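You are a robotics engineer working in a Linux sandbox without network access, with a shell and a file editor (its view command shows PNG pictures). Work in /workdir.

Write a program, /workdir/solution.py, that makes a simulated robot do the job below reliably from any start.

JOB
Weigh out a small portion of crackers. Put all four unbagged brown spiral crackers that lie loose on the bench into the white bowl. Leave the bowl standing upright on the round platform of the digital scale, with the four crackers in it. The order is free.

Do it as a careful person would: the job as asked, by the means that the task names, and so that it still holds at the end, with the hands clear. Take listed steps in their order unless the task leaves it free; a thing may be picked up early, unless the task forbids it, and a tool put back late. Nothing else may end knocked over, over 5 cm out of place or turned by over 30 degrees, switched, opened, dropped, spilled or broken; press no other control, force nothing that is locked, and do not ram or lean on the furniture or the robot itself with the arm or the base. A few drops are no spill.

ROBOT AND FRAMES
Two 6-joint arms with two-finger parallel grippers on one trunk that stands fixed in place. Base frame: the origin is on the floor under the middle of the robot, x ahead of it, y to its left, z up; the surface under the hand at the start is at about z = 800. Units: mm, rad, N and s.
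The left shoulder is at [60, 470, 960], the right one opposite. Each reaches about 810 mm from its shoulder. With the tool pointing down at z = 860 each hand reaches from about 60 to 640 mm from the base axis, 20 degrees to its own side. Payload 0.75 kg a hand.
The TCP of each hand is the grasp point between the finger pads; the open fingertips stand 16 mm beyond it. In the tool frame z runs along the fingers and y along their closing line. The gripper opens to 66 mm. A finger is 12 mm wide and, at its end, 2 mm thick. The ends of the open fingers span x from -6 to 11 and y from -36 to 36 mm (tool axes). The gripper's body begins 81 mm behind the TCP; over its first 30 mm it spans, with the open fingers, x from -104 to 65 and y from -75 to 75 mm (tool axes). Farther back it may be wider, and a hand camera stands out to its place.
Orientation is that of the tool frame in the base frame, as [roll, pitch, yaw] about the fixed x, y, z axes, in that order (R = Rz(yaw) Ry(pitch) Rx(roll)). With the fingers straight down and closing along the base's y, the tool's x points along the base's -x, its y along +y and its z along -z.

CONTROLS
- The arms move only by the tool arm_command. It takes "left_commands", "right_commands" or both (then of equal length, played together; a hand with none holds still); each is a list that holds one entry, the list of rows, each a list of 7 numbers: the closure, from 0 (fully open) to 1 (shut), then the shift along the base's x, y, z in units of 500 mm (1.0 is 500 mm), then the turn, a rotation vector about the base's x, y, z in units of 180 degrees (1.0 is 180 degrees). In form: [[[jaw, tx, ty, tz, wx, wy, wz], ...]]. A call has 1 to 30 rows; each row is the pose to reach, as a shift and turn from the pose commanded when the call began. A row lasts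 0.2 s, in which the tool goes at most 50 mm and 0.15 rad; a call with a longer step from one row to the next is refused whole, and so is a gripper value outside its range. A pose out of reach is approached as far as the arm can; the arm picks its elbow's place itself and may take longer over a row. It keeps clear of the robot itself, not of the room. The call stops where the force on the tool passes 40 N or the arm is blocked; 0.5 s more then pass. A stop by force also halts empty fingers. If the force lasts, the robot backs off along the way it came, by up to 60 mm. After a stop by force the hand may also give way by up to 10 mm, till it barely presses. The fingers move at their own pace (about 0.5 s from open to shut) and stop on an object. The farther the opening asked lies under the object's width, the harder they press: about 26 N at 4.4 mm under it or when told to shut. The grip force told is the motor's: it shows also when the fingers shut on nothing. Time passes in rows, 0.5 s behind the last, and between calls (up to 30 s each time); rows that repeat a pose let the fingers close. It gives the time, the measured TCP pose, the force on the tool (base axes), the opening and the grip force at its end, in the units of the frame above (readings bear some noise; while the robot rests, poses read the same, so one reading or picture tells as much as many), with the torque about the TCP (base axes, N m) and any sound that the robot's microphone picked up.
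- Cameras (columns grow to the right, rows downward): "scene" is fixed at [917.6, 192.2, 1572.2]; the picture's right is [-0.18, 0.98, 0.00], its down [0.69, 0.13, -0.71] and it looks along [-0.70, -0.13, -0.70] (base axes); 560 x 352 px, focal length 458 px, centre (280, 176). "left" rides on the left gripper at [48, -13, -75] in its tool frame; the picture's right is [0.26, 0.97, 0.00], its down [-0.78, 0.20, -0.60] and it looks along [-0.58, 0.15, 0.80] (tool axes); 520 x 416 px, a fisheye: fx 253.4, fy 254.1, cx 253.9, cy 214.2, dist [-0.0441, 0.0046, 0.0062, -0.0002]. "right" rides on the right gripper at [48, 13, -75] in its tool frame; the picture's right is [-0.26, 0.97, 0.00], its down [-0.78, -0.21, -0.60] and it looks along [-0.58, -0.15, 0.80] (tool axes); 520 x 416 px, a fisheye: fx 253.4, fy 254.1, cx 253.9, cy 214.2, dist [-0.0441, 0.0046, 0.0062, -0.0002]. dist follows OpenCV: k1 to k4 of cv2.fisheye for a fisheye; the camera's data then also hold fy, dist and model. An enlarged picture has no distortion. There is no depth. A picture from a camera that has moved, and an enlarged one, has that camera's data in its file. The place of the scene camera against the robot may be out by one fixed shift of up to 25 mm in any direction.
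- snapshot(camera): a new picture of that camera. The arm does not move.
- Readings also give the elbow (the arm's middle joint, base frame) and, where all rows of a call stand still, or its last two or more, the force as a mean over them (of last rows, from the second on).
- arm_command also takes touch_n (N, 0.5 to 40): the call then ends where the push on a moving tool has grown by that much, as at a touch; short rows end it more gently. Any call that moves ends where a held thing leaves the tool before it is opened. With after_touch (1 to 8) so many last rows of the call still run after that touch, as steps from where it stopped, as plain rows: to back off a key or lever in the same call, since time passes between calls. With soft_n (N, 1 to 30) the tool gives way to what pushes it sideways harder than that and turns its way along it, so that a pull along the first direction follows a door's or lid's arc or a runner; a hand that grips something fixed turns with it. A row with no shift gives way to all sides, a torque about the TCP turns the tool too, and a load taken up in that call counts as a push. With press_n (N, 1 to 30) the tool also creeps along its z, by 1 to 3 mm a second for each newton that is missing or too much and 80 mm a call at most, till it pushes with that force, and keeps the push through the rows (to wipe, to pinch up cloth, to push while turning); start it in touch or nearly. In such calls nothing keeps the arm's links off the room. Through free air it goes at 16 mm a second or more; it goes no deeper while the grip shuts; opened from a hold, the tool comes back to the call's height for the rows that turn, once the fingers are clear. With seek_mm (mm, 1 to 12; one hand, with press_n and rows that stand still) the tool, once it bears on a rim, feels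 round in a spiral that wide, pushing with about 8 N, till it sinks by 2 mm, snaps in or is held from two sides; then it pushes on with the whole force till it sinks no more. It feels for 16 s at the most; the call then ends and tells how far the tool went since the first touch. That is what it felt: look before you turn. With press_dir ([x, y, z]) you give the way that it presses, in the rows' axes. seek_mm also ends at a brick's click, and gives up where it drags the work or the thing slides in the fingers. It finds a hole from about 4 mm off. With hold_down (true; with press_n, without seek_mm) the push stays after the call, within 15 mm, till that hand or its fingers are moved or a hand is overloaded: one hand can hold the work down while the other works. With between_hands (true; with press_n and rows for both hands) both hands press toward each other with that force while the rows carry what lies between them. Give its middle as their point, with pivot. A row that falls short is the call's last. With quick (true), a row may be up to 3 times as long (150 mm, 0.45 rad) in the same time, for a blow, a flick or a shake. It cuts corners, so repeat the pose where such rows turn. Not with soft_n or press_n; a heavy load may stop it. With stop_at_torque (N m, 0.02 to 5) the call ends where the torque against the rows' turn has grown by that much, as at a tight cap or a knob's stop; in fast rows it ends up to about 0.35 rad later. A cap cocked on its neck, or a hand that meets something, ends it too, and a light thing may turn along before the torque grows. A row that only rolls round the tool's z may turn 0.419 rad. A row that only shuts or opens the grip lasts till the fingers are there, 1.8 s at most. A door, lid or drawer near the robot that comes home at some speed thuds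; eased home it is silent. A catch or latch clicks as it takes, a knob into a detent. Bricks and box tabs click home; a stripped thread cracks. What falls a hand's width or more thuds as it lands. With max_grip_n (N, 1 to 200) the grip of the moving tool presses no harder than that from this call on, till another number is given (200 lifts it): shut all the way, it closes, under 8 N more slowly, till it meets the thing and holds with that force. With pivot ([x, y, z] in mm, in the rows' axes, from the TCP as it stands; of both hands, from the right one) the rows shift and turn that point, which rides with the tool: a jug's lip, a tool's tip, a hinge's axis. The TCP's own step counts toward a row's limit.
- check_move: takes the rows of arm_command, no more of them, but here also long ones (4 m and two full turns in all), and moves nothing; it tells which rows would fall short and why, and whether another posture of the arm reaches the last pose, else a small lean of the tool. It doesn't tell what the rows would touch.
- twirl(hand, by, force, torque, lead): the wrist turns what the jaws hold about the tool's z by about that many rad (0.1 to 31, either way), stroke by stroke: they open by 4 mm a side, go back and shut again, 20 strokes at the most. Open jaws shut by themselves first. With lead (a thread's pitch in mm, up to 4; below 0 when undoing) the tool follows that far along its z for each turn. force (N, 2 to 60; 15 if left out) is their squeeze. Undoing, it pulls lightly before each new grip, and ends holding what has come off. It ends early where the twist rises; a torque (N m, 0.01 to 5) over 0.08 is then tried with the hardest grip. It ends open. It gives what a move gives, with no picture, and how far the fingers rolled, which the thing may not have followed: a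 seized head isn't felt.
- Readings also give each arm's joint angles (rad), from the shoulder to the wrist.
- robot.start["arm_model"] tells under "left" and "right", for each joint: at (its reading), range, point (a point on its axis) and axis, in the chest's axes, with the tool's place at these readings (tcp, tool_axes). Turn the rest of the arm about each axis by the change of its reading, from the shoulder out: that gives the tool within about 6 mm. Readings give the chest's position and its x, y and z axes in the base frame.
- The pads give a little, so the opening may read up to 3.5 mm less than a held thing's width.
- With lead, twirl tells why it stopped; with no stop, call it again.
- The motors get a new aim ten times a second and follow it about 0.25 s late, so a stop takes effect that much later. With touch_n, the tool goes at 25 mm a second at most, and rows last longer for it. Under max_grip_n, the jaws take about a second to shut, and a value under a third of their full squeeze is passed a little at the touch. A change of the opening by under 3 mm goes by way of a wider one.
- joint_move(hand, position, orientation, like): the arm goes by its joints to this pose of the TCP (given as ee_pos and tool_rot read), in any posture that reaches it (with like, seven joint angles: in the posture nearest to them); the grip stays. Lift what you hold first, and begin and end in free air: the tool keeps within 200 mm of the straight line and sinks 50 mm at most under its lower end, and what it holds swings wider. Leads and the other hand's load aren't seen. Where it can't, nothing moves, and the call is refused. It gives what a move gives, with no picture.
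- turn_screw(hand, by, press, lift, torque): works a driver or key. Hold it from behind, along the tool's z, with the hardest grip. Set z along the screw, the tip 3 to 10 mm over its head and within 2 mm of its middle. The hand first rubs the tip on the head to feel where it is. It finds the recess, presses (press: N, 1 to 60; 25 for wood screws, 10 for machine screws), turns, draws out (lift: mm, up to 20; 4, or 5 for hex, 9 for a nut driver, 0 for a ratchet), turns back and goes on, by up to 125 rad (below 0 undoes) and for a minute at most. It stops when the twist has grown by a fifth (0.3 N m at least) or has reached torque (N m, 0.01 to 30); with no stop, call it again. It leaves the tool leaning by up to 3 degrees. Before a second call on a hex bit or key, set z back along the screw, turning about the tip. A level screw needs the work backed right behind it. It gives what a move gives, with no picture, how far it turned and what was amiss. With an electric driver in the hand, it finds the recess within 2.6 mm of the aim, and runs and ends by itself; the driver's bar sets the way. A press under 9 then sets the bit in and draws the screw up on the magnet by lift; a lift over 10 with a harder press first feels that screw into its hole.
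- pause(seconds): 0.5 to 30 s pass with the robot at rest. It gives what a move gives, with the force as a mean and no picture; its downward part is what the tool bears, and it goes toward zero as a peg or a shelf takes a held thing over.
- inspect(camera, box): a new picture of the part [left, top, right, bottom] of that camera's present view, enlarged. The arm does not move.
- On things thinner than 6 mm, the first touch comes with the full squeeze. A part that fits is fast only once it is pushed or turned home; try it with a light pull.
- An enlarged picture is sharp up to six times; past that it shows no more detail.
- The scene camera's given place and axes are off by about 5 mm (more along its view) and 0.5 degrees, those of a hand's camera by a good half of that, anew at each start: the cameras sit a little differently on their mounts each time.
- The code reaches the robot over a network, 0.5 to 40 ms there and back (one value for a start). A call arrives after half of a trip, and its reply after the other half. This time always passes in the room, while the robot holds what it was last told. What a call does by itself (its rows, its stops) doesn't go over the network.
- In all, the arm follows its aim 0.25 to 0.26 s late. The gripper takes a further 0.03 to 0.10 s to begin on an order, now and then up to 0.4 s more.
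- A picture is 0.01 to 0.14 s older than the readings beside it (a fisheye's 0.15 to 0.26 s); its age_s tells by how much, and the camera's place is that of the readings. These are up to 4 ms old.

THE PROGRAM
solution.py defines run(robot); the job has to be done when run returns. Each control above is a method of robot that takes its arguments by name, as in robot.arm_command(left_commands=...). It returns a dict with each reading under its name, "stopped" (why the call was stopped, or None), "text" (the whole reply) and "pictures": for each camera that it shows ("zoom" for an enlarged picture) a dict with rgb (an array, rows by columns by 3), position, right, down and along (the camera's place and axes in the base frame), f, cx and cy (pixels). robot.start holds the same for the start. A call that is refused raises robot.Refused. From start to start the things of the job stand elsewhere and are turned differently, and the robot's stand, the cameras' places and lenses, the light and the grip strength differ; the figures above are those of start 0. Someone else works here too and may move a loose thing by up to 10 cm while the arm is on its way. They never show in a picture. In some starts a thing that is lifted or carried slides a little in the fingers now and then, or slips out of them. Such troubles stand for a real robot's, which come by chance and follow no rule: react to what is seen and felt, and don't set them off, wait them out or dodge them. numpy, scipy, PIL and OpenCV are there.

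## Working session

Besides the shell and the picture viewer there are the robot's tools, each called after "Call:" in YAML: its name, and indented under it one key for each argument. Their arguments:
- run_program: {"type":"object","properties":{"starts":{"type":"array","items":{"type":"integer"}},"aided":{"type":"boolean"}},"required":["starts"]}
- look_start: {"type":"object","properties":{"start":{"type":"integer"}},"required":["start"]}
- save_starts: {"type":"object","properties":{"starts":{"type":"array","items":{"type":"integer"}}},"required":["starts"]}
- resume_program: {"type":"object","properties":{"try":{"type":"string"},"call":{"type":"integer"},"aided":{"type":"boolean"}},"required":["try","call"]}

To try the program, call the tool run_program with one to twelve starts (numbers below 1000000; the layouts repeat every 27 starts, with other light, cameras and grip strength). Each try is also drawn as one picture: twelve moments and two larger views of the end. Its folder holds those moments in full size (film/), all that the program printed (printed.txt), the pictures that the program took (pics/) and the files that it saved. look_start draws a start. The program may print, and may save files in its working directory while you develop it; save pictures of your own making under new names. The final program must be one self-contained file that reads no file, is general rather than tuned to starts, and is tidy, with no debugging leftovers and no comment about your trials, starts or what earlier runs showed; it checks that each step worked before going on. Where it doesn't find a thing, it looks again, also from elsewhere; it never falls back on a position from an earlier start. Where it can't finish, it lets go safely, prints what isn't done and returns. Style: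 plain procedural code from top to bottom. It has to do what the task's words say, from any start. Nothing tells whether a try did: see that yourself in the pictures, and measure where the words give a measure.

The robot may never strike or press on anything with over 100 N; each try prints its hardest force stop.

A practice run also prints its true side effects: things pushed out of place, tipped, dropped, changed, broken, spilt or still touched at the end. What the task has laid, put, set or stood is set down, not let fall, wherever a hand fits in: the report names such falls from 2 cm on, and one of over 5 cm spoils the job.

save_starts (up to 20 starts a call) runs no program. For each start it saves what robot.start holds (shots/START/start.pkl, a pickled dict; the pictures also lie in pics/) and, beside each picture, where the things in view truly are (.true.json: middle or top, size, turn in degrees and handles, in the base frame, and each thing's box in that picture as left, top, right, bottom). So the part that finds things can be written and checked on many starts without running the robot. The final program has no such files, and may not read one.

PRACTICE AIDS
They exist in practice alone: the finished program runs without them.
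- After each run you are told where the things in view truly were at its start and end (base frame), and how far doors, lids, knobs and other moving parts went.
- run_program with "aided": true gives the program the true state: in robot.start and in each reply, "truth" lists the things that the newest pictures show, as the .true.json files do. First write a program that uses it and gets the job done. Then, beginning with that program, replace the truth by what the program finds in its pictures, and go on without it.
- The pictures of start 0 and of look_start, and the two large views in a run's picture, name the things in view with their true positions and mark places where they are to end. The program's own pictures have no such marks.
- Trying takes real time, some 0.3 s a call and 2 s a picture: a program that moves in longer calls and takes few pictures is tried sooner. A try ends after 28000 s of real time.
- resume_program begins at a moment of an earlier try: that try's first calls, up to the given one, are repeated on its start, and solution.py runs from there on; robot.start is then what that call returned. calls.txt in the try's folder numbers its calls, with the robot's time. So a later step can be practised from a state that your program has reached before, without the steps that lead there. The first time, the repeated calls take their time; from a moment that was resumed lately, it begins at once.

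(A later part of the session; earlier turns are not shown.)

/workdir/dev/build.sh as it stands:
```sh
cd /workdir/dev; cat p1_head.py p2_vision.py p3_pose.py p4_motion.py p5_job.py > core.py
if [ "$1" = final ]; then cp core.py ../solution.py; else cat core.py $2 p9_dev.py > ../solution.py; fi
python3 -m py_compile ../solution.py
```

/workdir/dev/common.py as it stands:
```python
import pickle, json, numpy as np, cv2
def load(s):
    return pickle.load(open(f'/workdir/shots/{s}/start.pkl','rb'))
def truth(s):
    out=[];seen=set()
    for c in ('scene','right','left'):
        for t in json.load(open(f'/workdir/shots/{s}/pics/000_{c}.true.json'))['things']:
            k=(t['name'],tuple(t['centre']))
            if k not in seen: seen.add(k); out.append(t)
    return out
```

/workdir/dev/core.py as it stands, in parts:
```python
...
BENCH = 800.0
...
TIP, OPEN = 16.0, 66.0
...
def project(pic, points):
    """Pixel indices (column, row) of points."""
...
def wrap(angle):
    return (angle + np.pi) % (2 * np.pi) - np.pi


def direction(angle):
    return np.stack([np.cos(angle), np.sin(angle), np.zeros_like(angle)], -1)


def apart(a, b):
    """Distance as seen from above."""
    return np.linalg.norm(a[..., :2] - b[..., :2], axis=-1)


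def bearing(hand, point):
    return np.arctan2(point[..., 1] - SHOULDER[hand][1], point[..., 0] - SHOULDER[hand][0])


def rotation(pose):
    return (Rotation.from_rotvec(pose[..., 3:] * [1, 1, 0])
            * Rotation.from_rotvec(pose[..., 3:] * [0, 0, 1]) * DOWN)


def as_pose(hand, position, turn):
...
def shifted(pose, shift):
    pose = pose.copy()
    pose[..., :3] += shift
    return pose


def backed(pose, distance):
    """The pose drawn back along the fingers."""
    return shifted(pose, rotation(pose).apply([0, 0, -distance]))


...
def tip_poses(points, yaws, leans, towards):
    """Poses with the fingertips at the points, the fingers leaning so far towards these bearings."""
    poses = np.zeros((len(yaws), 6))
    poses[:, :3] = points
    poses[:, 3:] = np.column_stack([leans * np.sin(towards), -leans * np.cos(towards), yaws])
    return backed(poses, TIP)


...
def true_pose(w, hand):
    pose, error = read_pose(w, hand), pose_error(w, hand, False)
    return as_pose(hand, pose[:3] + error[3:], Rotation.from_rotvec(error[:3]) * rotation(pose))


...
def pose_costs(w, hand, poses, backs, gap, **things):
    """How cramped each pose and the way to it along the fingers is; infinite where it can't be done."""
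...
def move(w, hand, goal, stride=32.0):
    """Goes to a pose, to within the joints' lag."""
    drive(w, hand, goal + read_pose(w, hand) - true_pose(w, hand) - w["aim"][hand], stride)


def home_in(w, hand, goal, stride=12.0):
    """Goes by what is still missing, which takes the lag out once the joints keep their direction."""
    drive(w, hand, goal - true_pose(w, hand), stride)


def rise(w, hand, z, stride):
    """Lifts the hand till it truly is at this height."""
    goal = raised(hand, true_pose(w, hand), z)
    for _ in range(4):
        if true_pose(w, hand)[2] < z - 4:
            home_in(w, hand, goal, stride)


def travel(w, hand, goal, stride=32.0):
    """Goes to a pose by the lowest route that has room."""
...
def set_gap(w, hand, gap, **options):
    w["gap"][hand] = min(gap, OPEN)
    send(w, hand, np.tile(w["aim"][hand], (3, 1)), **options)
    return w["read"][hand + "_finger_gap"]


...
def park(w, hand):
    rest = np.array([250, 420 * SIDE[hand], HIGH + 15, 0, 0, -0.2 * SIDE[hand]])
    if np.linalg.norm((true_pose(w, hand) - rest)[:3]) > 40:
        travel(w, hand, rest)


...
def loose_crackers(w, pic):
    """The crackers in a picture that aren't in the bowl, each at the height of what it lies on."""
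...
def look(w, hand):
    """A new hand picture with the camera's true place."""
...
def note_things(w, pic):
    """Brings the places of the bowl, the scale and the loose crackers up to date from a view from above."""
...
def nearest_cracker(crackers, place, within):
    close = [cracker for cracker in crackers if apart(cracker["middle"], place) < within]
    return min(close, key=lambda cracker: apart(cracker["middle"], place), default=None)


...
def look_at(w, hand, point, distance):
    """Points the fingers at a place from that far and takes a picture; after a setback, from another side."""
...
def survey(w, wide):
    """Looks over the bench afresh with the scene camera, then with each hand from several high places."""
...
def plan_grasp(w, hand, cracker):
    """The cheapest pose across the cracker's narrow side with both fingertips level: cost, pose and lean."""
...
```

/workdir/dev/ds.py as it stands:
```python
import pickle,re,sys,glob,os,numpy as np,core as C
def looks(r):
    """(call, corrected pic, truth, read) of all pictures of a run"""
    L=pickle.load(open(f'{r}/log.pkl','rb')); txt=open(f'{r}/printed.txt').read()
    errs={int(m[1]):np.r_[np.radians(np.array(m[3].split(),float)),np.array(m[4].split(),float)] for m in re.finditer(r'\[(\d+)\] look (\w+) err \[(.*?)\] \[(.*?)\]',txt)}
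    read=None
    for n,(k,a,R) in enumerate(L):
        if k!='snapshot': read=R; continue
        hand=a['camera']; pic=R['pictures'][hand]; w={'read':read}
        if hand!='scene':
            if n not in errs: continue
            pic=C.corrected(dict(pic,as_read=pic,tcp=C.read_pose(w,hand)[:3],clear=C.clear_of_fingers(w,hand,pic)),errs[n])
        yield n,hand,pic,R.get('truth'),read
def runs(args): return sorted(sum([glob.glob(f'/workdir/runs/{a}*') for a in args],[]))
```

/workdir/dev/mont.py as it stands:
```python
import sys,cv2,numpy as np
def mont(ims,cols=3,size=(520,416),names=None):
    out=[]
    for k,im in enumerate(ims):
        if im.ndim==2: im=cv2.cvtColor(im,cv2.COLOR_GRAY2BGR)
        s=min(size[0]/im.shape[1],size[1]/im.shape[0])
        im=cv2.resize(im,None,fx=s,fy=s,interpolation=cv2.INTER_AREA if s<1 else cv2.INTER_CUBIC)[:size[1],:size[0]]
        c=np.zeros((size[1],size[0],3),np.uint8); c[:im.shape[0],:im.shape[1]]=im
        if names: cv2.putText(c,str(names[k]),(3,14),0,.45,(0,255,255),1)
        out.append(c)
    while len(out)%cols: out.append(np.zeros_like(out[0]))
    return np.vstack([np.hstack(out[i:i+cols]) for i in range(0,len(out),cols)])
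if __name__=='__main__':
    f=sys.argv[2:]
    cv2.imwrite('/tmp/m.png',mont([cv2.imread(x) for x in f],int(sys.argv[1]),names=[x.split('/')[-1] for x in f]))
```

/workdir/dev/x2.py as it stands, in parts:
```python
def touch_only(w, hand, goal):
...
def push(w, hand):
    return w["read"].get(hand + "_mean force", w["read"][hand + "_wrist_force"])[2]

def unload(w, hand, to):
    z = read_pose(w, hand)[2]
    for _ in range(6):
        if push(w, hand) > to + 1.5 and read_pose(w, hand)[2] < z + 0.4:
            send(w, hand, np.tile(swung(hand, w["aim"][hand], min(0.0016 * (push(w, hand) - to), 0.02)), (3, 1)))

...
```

```bash
cd /workdir/dev; sed -n '1,/^def trial/p' x2.py | head -n -1 > x3.py; cat >> x3.py <<'E'

def next_step(w):
    survey(w, False)
    for target in ([318, -259], [499, -81]):
        hand = "right"
        place = nearest_cracker(w["loose"], np.array(target), 60)["middle"]
        cracker = nearest_cracker(note_things(w, look_at(w, hand, place, 120)), place, 90)
        cost, grasp, lean = plan_grasp(w, hand, cracker)
        grasp = shifted(grasp, 6 * direction(grasp[5]))
        travel(w, hand, backed(grasp, 70))
        place = cracker["middle"]
        home_in(w, hand, backed(grasp, 30))
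        seen = nearest_cracker(loose_crackers(w, look(w, hand)), place, 40) or {"middle": place}
        grasp, place = shifted(grasp, seen["middle"] - place), seen["middle"]
        touch_only(w, hand, grasp); t0 = true_pose(w, hand)
        unload(w, hand, 1)
        w["robot"].inspect(camera=hand, box=[150, 100, 370, 260])
        set_gap(w, hand, 0, max_grip_n=12)
        w["robot"].inspect(camera=hand, box=[150, 100, 370, 260])
        rise(w, hand, 900, 10.0)
        travel(w, hand, np.array([300, -120, 1040, 0, 0, 1.57]))
        look_pose = tip_poses(np.array([300, -10, 935.]), np.array([-1.57]), np.array([0.45]), np.array([-1.57]))[0]
        eye = look_pose[:3] + rotation(look_pose).apply([48, -13, -75])
        travel(w, "left", shifted(look_pose, [0, 0, 1026 - eye[2]]))
        for yaw in (1.57, 0.8, 0.0):
            home_in(w, hand, np.array([300, -120, 1040, 0, 0, yaw]))
            pic = look(w, "left")
            u, v = project(pic, backed(true_pose(w, hand), -8)[:3])
            w["robot"].inspect(camera="left", box=[int(u - 70), int(v - 50), int(u + 70), int(v + 50)])
        park(w, "left")
        travel(w, hand, shifted(t0, [0, 0, 30]))
        home_in(w, hand, shifted(t0, [0, 0, 4]))
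        set_gap(w, hand, OPEN)
        move(w, hand, backed(true_pose(w, hand), 80))
    return False
E
sh build.sh dev x3.py
```

```text
(no output)
```

Call:
run_program:
  starts: [2]
  aided: true

```text
start 2: the program ran to its end; ended at 78 s after 58 calls; force stops 1, the hardest at 40 N; side effects: loose cracker is still touched; picture: runs/014_start2/film.png
truly, at the start (base frame, mm): spiral cracker middle [499.0, -81.0, 802.0], turned 158.0 degrees; weighing bowl middle [319.0, 4.0, 828.0], turned 71.0 degrees; spiral cracker middle [305.0, -169.0, 803.0], turned -36.0 degrees; spiral cracker middle [318.0, -259.0, 803.0], turned 76.0 degrees; spiral cracker middle [467.0, 345.0, 803.0], turned -56.0 degrees; round scale platform middle [480.0, 170.0, 831.0], turned -90.0 degrees; tare key middle [380.0, 128.0, 826.0], slid to -0.0 (shut 0.0, open 2.0); power key middle [380.0, 151.0, 826.0], slid to -0.0 (shut 0.0, open 2.0); digital scale middle [450.0, 170.0, 814.0], turned -90.0 degrees; bucket lid middle [472.0, -472.0, 981.0], turned -90.0 degrees
truly, at the end (base frame, mm): spiral cracker middle [499.0, -81.0, 802.0], turned 158.0 degrees; weighing bowl middle [319.0, 4.0, 828.0], turned 71.0 degrees; spiral cracker middle [305.0, -169.0, 803.0], turned -36.0 degrees; spiral cracker middle [250.0, -434.0, 1073.0], turned 19.0 degrees; spiral cracker middle [467.0, 345.0, 803.0], turned -56.0 degrees; round scale platform middle [480.0, 170.0, 831.0], turned -90.0 degrees; bucket lid middle [472.0, -472.0, 981.0], turned -90.0 degrees; round flowered jar middle [469.0, -468.0, 886.0], turned 110.0 degrees; power key middle [380.0, 151.0, 826.0], slid to -0.0 (shut 0.0, open 2.0); tare key middle [380.0, 128.0, 826.0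], slid to -0.0 (shut 0.0, open 2.0); digital scale middle [450.0, 170.0, 814.0], turned -90.0 degrees; see-through lid middle [563.0, -291.0, 806.0], turned -42.0 degrees
truly, parts that move: tare key slides from 0 (shut) to 2 (open) mm: -0 at the start, -0 to -0 on the way, -0 at the end; power key slides from 0 (shut) to 2 (open) mm: -0 at the start, -0 to -0 on the way, -0 at the end; tape roll turns from 0 (shut) to 360 (open) degrees: 0 at the start, 0 to 0 on the way, 0 at the end
```

```bash
cd /workdir/dev; grep -E 'Setb|CRASH|Error' ../runs/014_start2/printed.txt; python3 - <<'E'
import pickle,cv2
from mont import mont
L=pickle.load(open('/workdir/runs/014_start2/log.pkl','rb'))
I=[(i,R['pictures']['zoom']['rgb'][...,::-1].copy()) for i,(k,a,R) in enumerate(L) if k=='inspect']
print([(i,x.shape) for i,x in I])
import numpy as np
g=lambda x:(255*(x/255.)**0.6).astype(np.uint8)
I=[I[k] for k in (2,3,4,7,8,9,0,1,6) if k<len(I)]
cv2.imwrite('/tmp/m.png',mont([g(x) for i,x in I],3,(560,400),[str(i) for i,x in I]))
E
```

```text
Setback: stopped in row 20 (left hand): the force on the tool passed its limit at 40 N (the readings are from after the stop) (hand on the other arm); the commanded pose is now the measured one
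TypeError: 'NoneType' object is not subscriptable
CRASH
[(31, (520, 520, 3)), (33, (520, 520, 3))]
```

View /tmp/m.png

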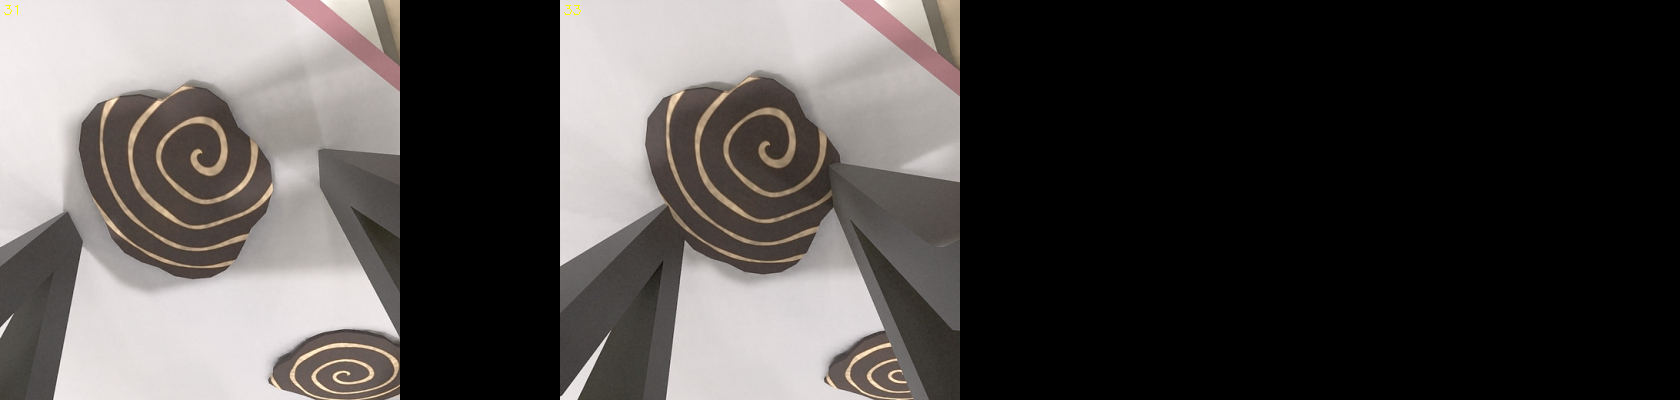

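```bash
cd /workdir/dev; grep -B14 CRASH ../runs/014_start2/printed.txt | cut -c1-150; sed -i 's/np.array(\[300, -10, 935.\])/np.array([300, 90, 935.])/; s/u - 70/u - 45/; s/u + 70/u + 45/; s/v - 50/v - 45/; s/v + 50/v + 45/' x3.py; sh build.sh dev x3.py
```

```text
   things bowl [324.8   0.8 800. ] plat [487.9 162.8 836. ] loose [ 309.6 -171.2  802.5] [501.1 -85.7 802.5] [470.  337.8 802.5] [1481]
   jar [ 473.1 -476.9  972. ]
Traceback (most recent call last):
  File "solution.py", line 1155, in run
    try: _run(_Rob(robot))
         ~~~~^^^^^^^^^^^^^
  File "solution.py", line 1029, in run
    more = attempt(next_step, w)
  File "solution.py", line 1016, in attempt
    return action(w, *arguments)
  File "solution.py", line 1076, in next_step
    place = nearest_cracker(w["loose"], np.array(target), 60)["middle"]
            ~~~~~~~~~~~~~~~~~~~~~~~~~~~~~~~~~~~~~~~~~~~~~~~~~^^^^^^^^^^
TypeError: 'NoneType' object is not subscriptable
CRASH
```

Call:
run_program:
  starts: [2]
  aided: true

```text
start 2: the program ran to its end; ended at 130 s after 91 calls; force stops 0; side effects: none; picture: runs/015_start2/film.png
truly, at the start (base frame, mm): spiral cracker middle [499.0, -81.0, 802.0], turned 158.0 degrees; weighing bowl middle [319.0, 4.0, 828.0], turned 71.0 degrees; spiral cracker middle [305.0, -169.0, 803.0], turned -36.0 degrees; spiral cracker middle [318.0, -259.0, 803.0], turned 76.0 degrees; spiral cracker middle [467.0, 345.0, 803.0], turned -56.0 degrees; round scale platform middle [480.0, 170.0, 831.0], turned -90.0 degrees; tare key middle [380.0, 128.0, 826.0], slid to -0.0 (shut 0.0, open 2.0); power key middle [380.0, 151.0, 826.0], slid to -0.0 (shut 0.0, open 2.0); digital scale middle [450.0, 170.0, 814.0], turned -90.0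 degrees; bucket lid middle [472.0, -472.0, 981.0], turned -90.0 degrees
truly, at the end (base frame, mm): spiral cracker middle [500.0, -79.0, 802.0], turned 166.0 degrees; weighing bowl middle [319.0, 4.0, 828.0], turned 71.0 degrees; spiral cracker middle [305.0, -169.0, 803.0], turned -36.0 degrees; spiral cracker middle [314.0, -264.0, 803.0], turned 85.0 degrees; spiral cracker middle [467.0, 345.0, 803.0], turned -56.0 degrees; round scale platform middle [480.0, 170.0, 831.0], turned -90.0 degrees; bucket lid middle [472.0, -472.0, 981.0], turned -90.0 degrees; round flowered jar middle [469.0, -468.0, 886.0], turned 110.0 degrees; power key middle [380.0, 151.0, 826.0], slid to -0.0 (shut 0.0, open 2.0); tare key middle [380.0, 128.0, 826.0], slid to -0.0 (shut 0.0, open 2.0); digital scale middle [450.0, 170.0, 814.0], turned -90.0 degrees; see-through lid middle [563.0, -291.0, 806.0], turned -42.0 degrees
truly, parts that move: tare key slides from 0 (shut) to 2 (open) mm: -0 at the start, -0 to -0 on the way, -0 at the end; power key slides from 0 (shut) to 2 (open) mm: -0 at the start, -0 to -0 on the way, -0 at the end; tape roll turns from 0 (shut) to 360 (open) degrees: 0 at the start, 0 to 0 on the way, 0 at the end
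```

```bash
cd /workdir/dev; grep -E 'Setb|CRASH|Error' ../runs/015_start2/printed.txt; python3 - <<'E'
import pickle,cv2
from mont import mont
L=pickle.load(open('/workdir/runs/015_start2/log.pkl','rb'))
I=[(i,R['pictures']['zoom']['rgb'][...,::-1].copy()) for i,(k,a,R) in enumerate(L) if k=='inspect']
print([(i,x.shape) for i,x in I])
import numpy as np
g=lambda x:(255*(x/255.)**0.6).astype(np.uint8)
I=[I[k] for k in (2,3,4,5,7,8,9,6) if k<len(I)]
cv2.imwrite('/tmp/m.png',mont([g(x) for i,x in I],4,(440,440),[str(i) for i,x in I]))
E
```

```text
[(32, (520, 520, 3)), (34, (520, 520, 3)), (41, (520, 520, 3)), (44, (520, 520, 3)), (47, (520, 520, 3)), (69, (520, 520, 3)), (71, (520, 520, 3)), (79, (520, 520, 3)), (82, (520, 520, 3)), (85, (520, 520, 3))]
```

View /tmp/m.png

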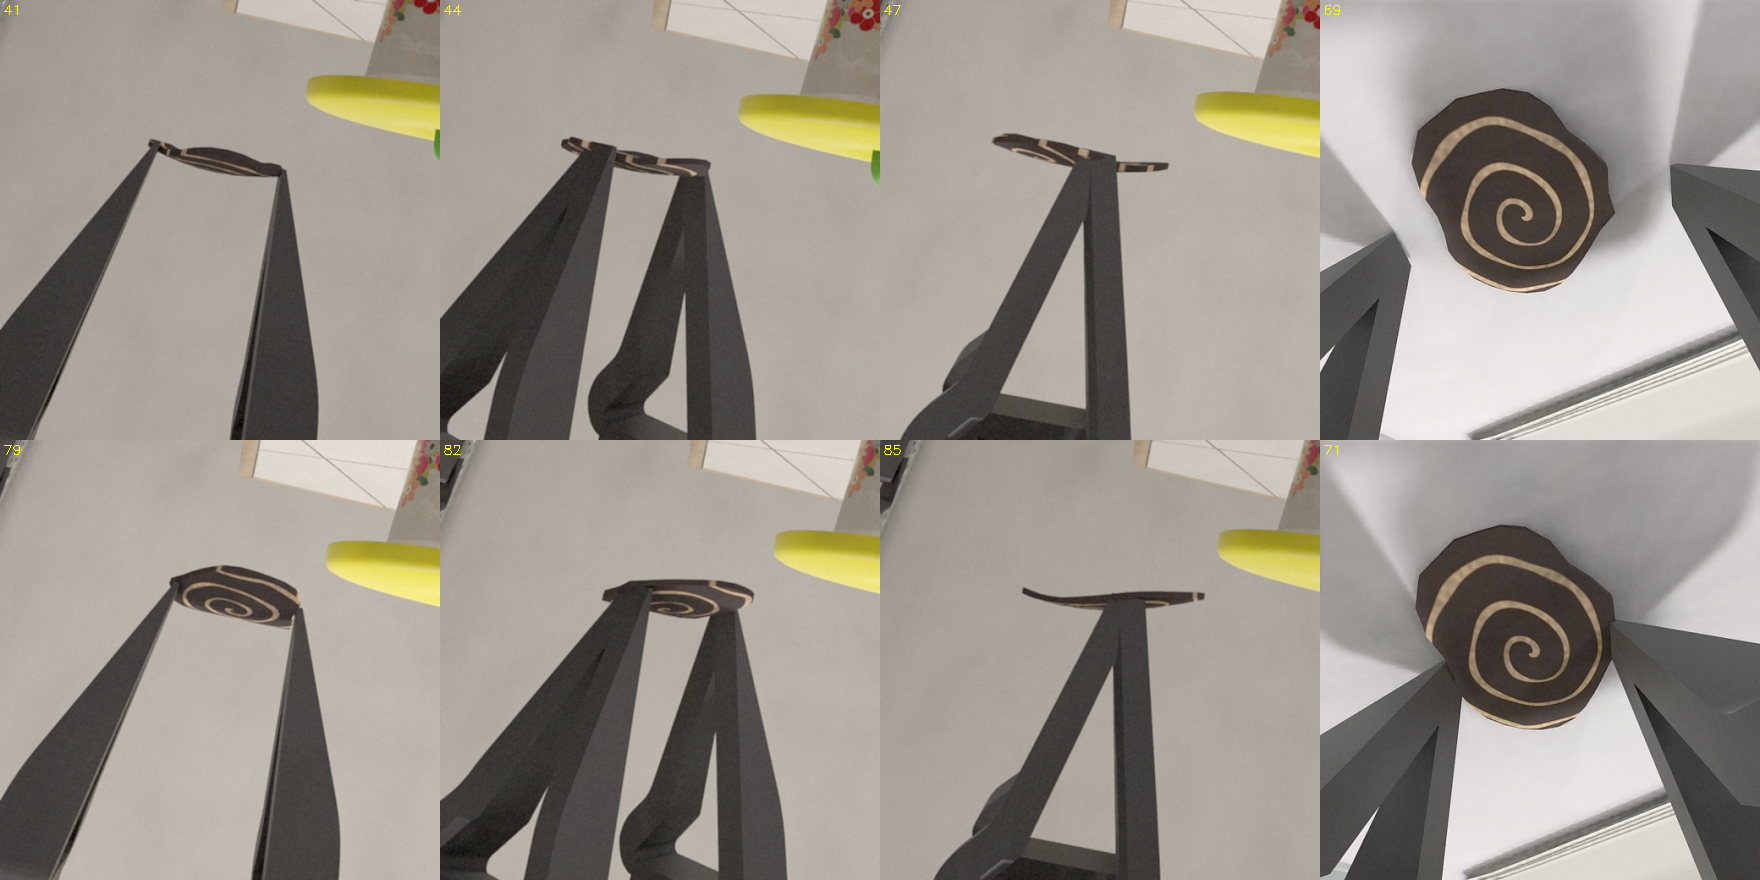

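```bash
cd /workdir/dev; cat > t_x2.py <<'E'
from ds import *
import cv2
from mont import mont
def trials(r):
    txt=open(r+'/printed.txt').read()
    poses={int(m[1]):np.r_[np.array(m[2].split(),float),np.radians(np.array(m[3].split(),float))] for m in re.finditer(r'\.(\d+) [lr] true \[(.*?)\] \[(.*?)\]',txt)}
    LK=[x for x in looks(r) if x[1]!='scene']
    L=pickle.load(open(r+'/log.pkl','rb'))
    for l in txt.split('\n'):
        m=re.match(r'TRIAL (\d+) (\w) to (\S+) grip (\S+) lean (\S+)',l)
        if not m: continue
        n=max(i for i in range(int(m[1])+1) if 'max_grip_n' in L[i][1]); pose=poses[n-1]
        _,hand,pic,T,_=[x for x in LK if x[0]<n][-1]
        tips=pose[:3]+C.rotation(pose).apply([[x,y,16] for y in(-33,33) for x in(-1.5,10.5)])
        dz=tips[:,2].min()-800; tips[:,2]-=dz
        pic=dict(pic,position=pic['position']-[0,0,dz])
        t=min([t for t in T if t['name']=='spiral cracker'],key=lambda t:C.apart(np.array(t['centre']),pose))
        yield dict(n=n,pic=pic,tips=tips,pose=pose,ok=l.endswith('OK'),size=tuple(t['size']),line=l,m=m,run=r,yaw=t['yaw'])
def crop(t,k=2.0,h=42):
    c=t['tips'].mean(0); f=C.direction(t['pose'][5]); s=C.direction(t['pose'][5]+np.pi/2)
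    a=(np.arange(int(2*h*k))/k-h); P=c-a[:,None,None]*f-a[None,:,None]*s; P[...,2]=803
    im=cv2.remap(t['pic']['rgb'],C.project(t['pic'],P).astype(np.float32),None,cv2.INTER_LINEAR)[...,::-1].copy()
    col=(0,200,0) if t['ok'] else (0,0,255)
    for y in (-6,6): cv2.line(im,(0,int((h+y)*k)),(int(2*h*k),int((h+y)*k)),col,1)
    return im
if __name__=='__main__':
    T=sum([list(trials(r)) for r in runs(sys.argv[1:])],[])
    T.sort(key=lambda t:(t['ok'],t['size']))
    cv2.imwrite('/tmp/m.png',mont([crop(t) for t in T],12,(168,168),[f"{t['run'][-1]}:{t['n']} L{t['m'][5]} g{t['m'][4]}" for t in T]))
E
python3 t_x2.py 013
```

```text
(no output)
```

View /tmp/m.png

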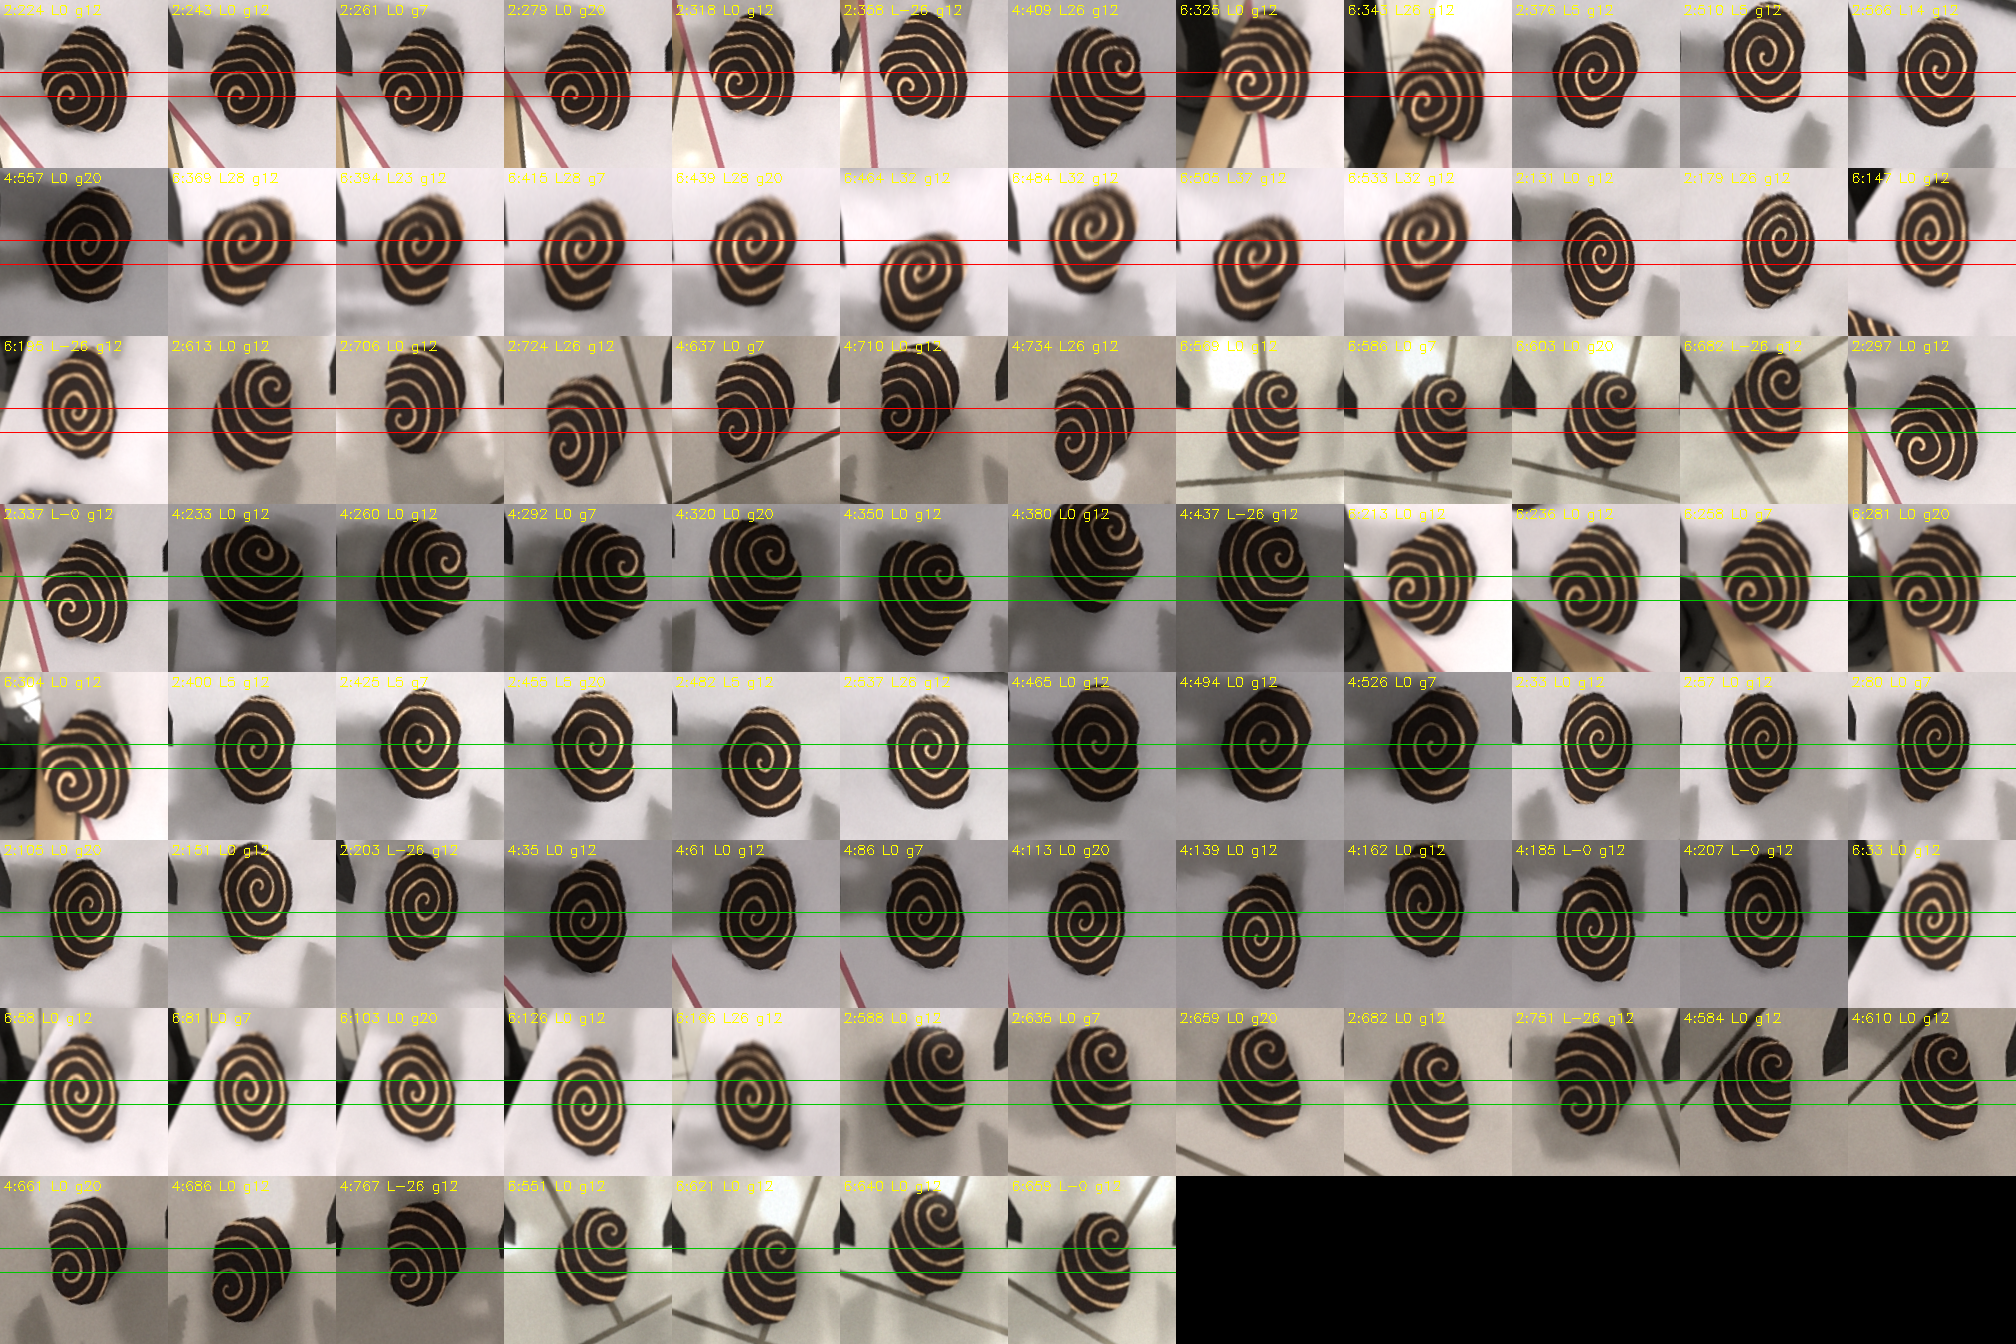

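```bash
cd /workdir/dev; cat > t_x2b.py <<'E'
from t_x2 import *
for r in runs(sys.argv[1:]):
    L=pickle.load(open(r+'/log.pkl','rb'))
    for t in trials(r):
        if t['ok']: continue
        n=t['n']; out=[]
        for i in (n-1,n,n+1,n+3):
            c=[x for x in L[i][2].get('truth',[]) if x['name']=='spiral cracker' and tuple(x['size'][:2])==t['size'][:2]]
            if not c: out.append(None); continue
            c=c[0]
            if i==n-1: c0=c; continue
            d=np.array(c['centre'])-c0['centre']; y=t['pose'][5]
            out.append((int(d@C.direction(y)),int(d@C.direction(y+np.pi/2)),int(d[2]),int(np.degrees(C.wrap(np.radians(c['yaw']-c0['yaw'])))),c['tilt']))
        print(r[-1],n,'g',t['m'][4],'L',t['m'][5],*out)
E
python3 t_x2b.py 013; cat t_plan.py; python3 - <<'E'
import json,glob,numpy as np
D=[]
for s in range(27):
    T=[]
    for f in glob.glob(f'/workdir/shots/{s}/pics/*.true.json'): T+=json.load(open(f))['things']
    P={tuple(t['centre']) for t in T if t['name']=='spiral cracker'}
    D.append((s,sorted(int(min(np.hypot(p[0]-60,p[1]-470),np.hypot(p[0]-60,p[1]+470))) for p in P)[-2:]))
print(D)
E
```

```text
2 131 g 12 L 0 (1, 0, 1, 2, 5) (0, -1, 0, 0, 0) (0, -1, 0, 0, 0)
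2 179 g 12 L 26 (13, 14, 0, -4, 0) (13, 14, 0, -4, 0) (13, 14, 0, -4, 0)
2 224 g 12 L 0 (1, 3, 1, 4, 4) (0, 6, 0, 4, 0) (0, 6, 0, 4, 0)
2 243 g 12 L 0 (0, 3, 0, 2, 0) (0, 3, 0, 2, 0) (0, 3, 0, 2, 0)
2 261 g 7 L 0 (0, 4, 1, 2, 5) (0, 6, 0, 2, 0) (0, 6, 0, 2, 0)
2 279 g 20 L 0 (1, 2, 0, 8, 0) (1, 2, 0, 8, 0) (1, 2, 0, 8, 0)
2 318 g 12 L 0 (0, -1, 0, 0, 0) (0, 0, 0, 0, 0) (0, 0, 0, 0, 0)
2 358 g 12 L -26 (0, -1, 0, 0, 0) (0, -2, 0, 0, 0) (0, -2, 0, 0, 0)
2 376 g 12 L 5 (1, -3, 0, 2, 0) (1, -4, 0, 2, 0) (1, -4, 0, 2, 0)
2 510 g 12 L 5 (41, 22, 0, 17, 0) (41, 22, 0, 17, 0) (41, 22, 0, 17, 0)
2 566 g 12 L 14 (0, 4, 0, 0, 0) (0, 4, 0, 0, 0) (0, 4, 0, 0, 0)
2 613 g 12 L 0 (-39, -14, 0, 66, 0) (-39, -14, 0, 66, 0) (-39, -14, 0, 66, 0)
2 706 g 12 L 0 (23, 2, 0, 22, 0) (23, 2, 0, 22, 0) (23, 2, 0, 22, 0)
2 724 g 12 L 26 (1, -5, 0, 0, 0) (0, -7, 0, 0, 0) (0, -7, 0, 0, 0)
4 409 g 12 L 26 (-3, 0, 0, 9, 0) (-3, 0, 0, 9, 0) (-3, 0, 0, 9, 0)
4 557 g 20 L 0 (-56, -15, 0, 86, 0) (-56, -15, 0, 86, 0) (-56, -15, 0, 86, 0)
4 637 g 7 L 0 (30, 12, 0, 27, 0) (30, 12, 0, 27, 0) (30, 12, 0, 27, 0)
4 710 g 12 L 0 (26, -15, 0, -4, 0) (26, -15, 0, -4, 0) (26, -15, 0, -4, 0)
4 734 g 12 L 26 (21, 1, 0, 13, 0) (22, 2, 0, 15, 0) (22, 2, 0, 15, 0)
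6 147 g 12 L 0 (1, 2, 0, 0, 0) (1, 2, 0, 0, 0) (1, 2, 0, 0, 0)
6 195 g 12 L -26 (0, -2, 0, 0, 1) (0, 0, 0, 0, 0) (0, 0, 0, 0, 0)
6 325 g 12 L 0 (1, 3, 0, 2, 0) (1, 4, 0, 2, 0) (1, 4, 0, 2, 0)
6 343 g 12 L 26 (1, 15, 0, 2, 0) (1, 15, 0, 2, 0) (1, 15, 0, 2, 0)
6 369 g 12 L 28 (3, -11, 0, 4, 0) (2, -11, 0, 4, 0) (2, -11, 0, 4, 0)
6 394 g 12 L 23 (10, 1, 0, 2, 0) (10, 1, 0, 2, 0) (10, 1, 0, 2, 0)
6 415 g 7 L 28 (1, -4, 0, 0, 0) (1, -4, 0, 0, 0) (1, -4, 0, 0, 0)
6 439 g 20 L 28 (21, 2, 0, -11, 0) (21, 2, 0, -11, 0) (21, 2, 0, -11, 0)
6 464 g 12 L 32 (0, 0, 0, 0, 0) (-3, 3, 0, 0, 0) (-4, -6, 0, 0, 0)
6 484 g 12 L 32 (9, 5, 0, 2, 0) (9, 5, 0, 2, 0) (9, 5, 0, 2, 0)
6 505 g 12 L 37 (1, -1, 0, -2, 0) (0, 0, 0, -2, 0) (-2, 0, 0, -2, 0)
6 533 g 12 L 32 (9, 1, 0, 4, 0) (8, 3, 0, 4, 0) (8, 3, 0, 4, 0)
6 569 g 12 L 0 (1, 4, 0, 9, 0) (1, 3, 0, 9, 0) (1, 3, 0, 9, 0)
6 586 g 7 L 0 (1, 1, 1, 2, 4) (0, 4, 0, 4, 0) (0, 4, 0, 4, 0)
6 603 g 20 L 0 (2, 1, 0, 6, 0) (2, 1, 0, 6, 0) (2, 1, 0, 6, 0)
6 682 g 12 L -26 (-65, 25, 0, -88, 0) (-65, 25, 0, -88, 0) (-65, 25, 0, -88, 0)
import sys,time; sys.path.insert(0,'.')
from common import *
import core as C
from multiprocessing import Pool
def world(s):
    T=truth(s); st=load(s)
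    w={'read':st,'missed':[],'in_bowl':1,'loose':[],'jar':None}
    w['aim']={h:C.read_pose(w,h) for h in C.SIDE}
    g=np.mgrid[-29:30,-22:23].reshape(2,-1).T; g=g[(g[:,0]/28)**2+(g[:,1]/21)**2<1]
    for t in T:
        c=np.array(t['centre'],float)
        if t['name']=='spiral cracker':
            a=np.radians(t.get('turn',t.get('yaw',0))); R=np.array([[np.cos(a),-np.sin(a)],[np.sin(a),np.cos(a)]])
            p=np.c_[g@R.T+c[:2],np.full(len(g),802.5)]; w['loose'].append({'middle':p.mean(0),'points':p})
        if t['name']=='weighing bowl': w['bowl']=np.r_[c[:2],800.]
        if t['name']=='round scale platform': w['platform']=np.r_[c[:2],836.]
        if t['name']=='digital scale': sc=c
        if t['name']=='bucket lid': w['jar']=c
    w['panel']=np.arctan2(*(sc-w['platform'])[1::-1])
    return w
def f(s):
    w=world(s); t=time.process_time()
    o=[]
    for c in w['loose']:
        a=C.hand_for_cracker(w,c); b=C.hand_for_cracker(dict(w,bowl=w['platform']),c)
        o.append(f"{c['middle'][:2].astype(int)} {a[1][0]}{a[0]:.1f}/{b[1][0]}{b[0]:.1f}")
    b=C.hand_for_bowl(w,w['platform'])
    return f"{s} bowl {w['bowl'][:2]} {b[1][0]}{b[0]:.1f} | "+'  '.join(o)+f" {time.process_time()-t:.1f}s"
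if __name__=='__main__':
    print(truth(0)[0])
    for r in Pool(4).map(f,range(27)): print(r)
[(0, [397, 558]), (1, [484, 579]), (2, [425, 586]), (3, [386, 425]), (4, [438, 550]), (5, [437, 503]), (6, [401, 634]), (7, [451, 513]), (8, [401, 533]), (9, [450, 547]), (10, [382, 533]), (11, [348, 520]), (12, [315, 448]), (13, [425, 486]), (14, [482, 610]), (15, [390, 507]), (16, [376, 516]), (17, [430, 561]), (18, [447, 561]), (19, [495, 614]), (20, [344, 463]), (21, [404, 444]), (22, [474, 615]), (23, [413, 515]), (24, [373, 477]), (25, [433, 520]), (26, [382, 542])]
```

```bash
cd /workdir/dev; sed -n '1,/^def trial/p' x2.py | head -n -1 > x4.py; cat >> x4.py <<'E'
def rolled(hand, pose, a):
    return as_pose(hand, pose[:3], Rotation.from_rotvec(direction(pose[5]) * a) * rotation(pose))

def trial(w, hand, place, home, v):
    to, grip, lean, ahead, roll, dyaw = v
    cracker = nearest_cracker(loose_crackers(w, look(w, hand)), place, 60)
    if cracker is None: cracker = nearest_cracker(note_things(w, look_at(w, hand, place, 160)), place, 90)
    if cracker is None: print("TRIAL lost"); return
    place = cracker["middle"]
    yaws = bearing(hand, place) + np.arange(-1.57, 1.57, 0.05)
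    yaw = yaws[np.ptp(cracker["points"] @ direction(yaws + np.pi / 2).T, axis=0).argmin()] + dyaw
    across = (cracker["points"] - place) @ direction(yaw + np.pi / 2)
    strip = across[abs((cracker["points"] - place) @ direction(yaw)) < 10]
    point = place + direction(yaw) * ahead + direction(yaw + np.pi / 2) * (strip.max() + strip.min()) / 2
    point[2] = BENCH + 6 * abs(np.sin(lean))
    g = tip_poses(point, np.array([yaw]), np.array([lean]), np.array([yaw]))
    if not pose_costs(w, hand, g, [1, 40, 80], OPEN)[0] < 12: return place
    grasp = rolled(hand, g[0], roll)
    move(w, hand, backed(grasp, 55))
    home_in(w, hand, backed(grasp, 30))
    seen = nearest_cracker(loose_crackers(w, look(w, hand)), place, 40) or {"middle": place}
    grasp, place = shifted(grasp, seen["middle"] - place), seen["middle"]
    touch_only(w, hand, shifted(grasp, [0, 0, w.get("dz" + hand, 3) - 2]))
    t0 = true_pose(w, hand); w["dz" + hand] = t0[2] - grasp[2]
    opts = {"press_n": 1} if to == 99 else {}
    unload(w, hand, 1 if to == 99 else to)
    t1, f = true_pose(w, hand), push(w, hand)
    head = f"{hand[0]} to {to} grip {grip} lean {np.degrees(lean):.0f} ahead {ahead:.0f} roll {np.degrees(rotation(t1).apply([0,1,0])[2]):.1f} dyaw {np.degrees(dyaw):.0f} touch {t0[2]-grasp[2]:.1f} up {t1[2]-t0[2]:.1f} F {f:.1f}"
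    n = w["robot"].n + 1
    try:
        g1 = set_gap(w, hand, 0, max_grip_n=grip, **opts)
        t2 = true_pose(w, hand)
        head += f" side {(t2-t1)[:3] @ direction(yaw+np.pi/2):.1f} dz {t2[2]-t1[2]:.1f} w {np.ptp(strip):.0f} gap {g1}"
        if opts: w["aim"][hand] = w["aim"][hand]
        rise(w, hand, t0[2] + 20, 10.0)
        g2 = set_gap(w, hand, 0)
        print(f"TRIAL {n} {head} gap2 {g2} force {w['read'][hand+'_finger_force']}", "OK" if g2 > 25 else "FAIL"); head = None
        if g2 > 25:
            t0 = shifted(t0, home - place)
            home_in(w, hand, shifted(t0, [0, 0, 8])); home_in(w, hand, shifted(t0, [0, 0, 5])); home_in(w, hand, shifted(t0, [0, 0, 2]))
            place = home
    except RuntimeError as e:
        if head: print(f"TRIAL {n} {head} STOP")
        print("STOPPED", str(e)[:90])
    w["gap"][hand] = OPEN
    try: set_gap(w, hand, OPEN, max_grip_n=200) if 0 else set_gap(w, hand, OPEN)
    except RuntimeError: pass
    move(w, hand, backed(true_pose(w, hand), 90))
    return place

def next_step(w):
    survey(w, False)
    rng = np.random.default_rng(int(abs(w["robot"].start["left_ee_pos"][0]) * 10))
    for cracker in list(w["loose"]):
        hand = "left" if cracker["middle"][1] > 100 else "right"
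        home = place = cracker["middle"]
        look_at(w, hand, place, 110)
        for _ in range(14):
            v = (rng.choice([6, 2, -2]), int(rng.choice([8, 12, 18])), np.radians(rng.choice([-10, -5, 0, 5, 10])), rng.uniform(-1, 11),
                 np.radians(rng.choice([-1.5, 0, 0, 1.5])), np.radians(rng.uniform(-40, 40)))
            if place is not None: place = trial(w, hand, place, home, v)
    return False
E
sh build.sh dev x4.py
```

```text
(no output)
```

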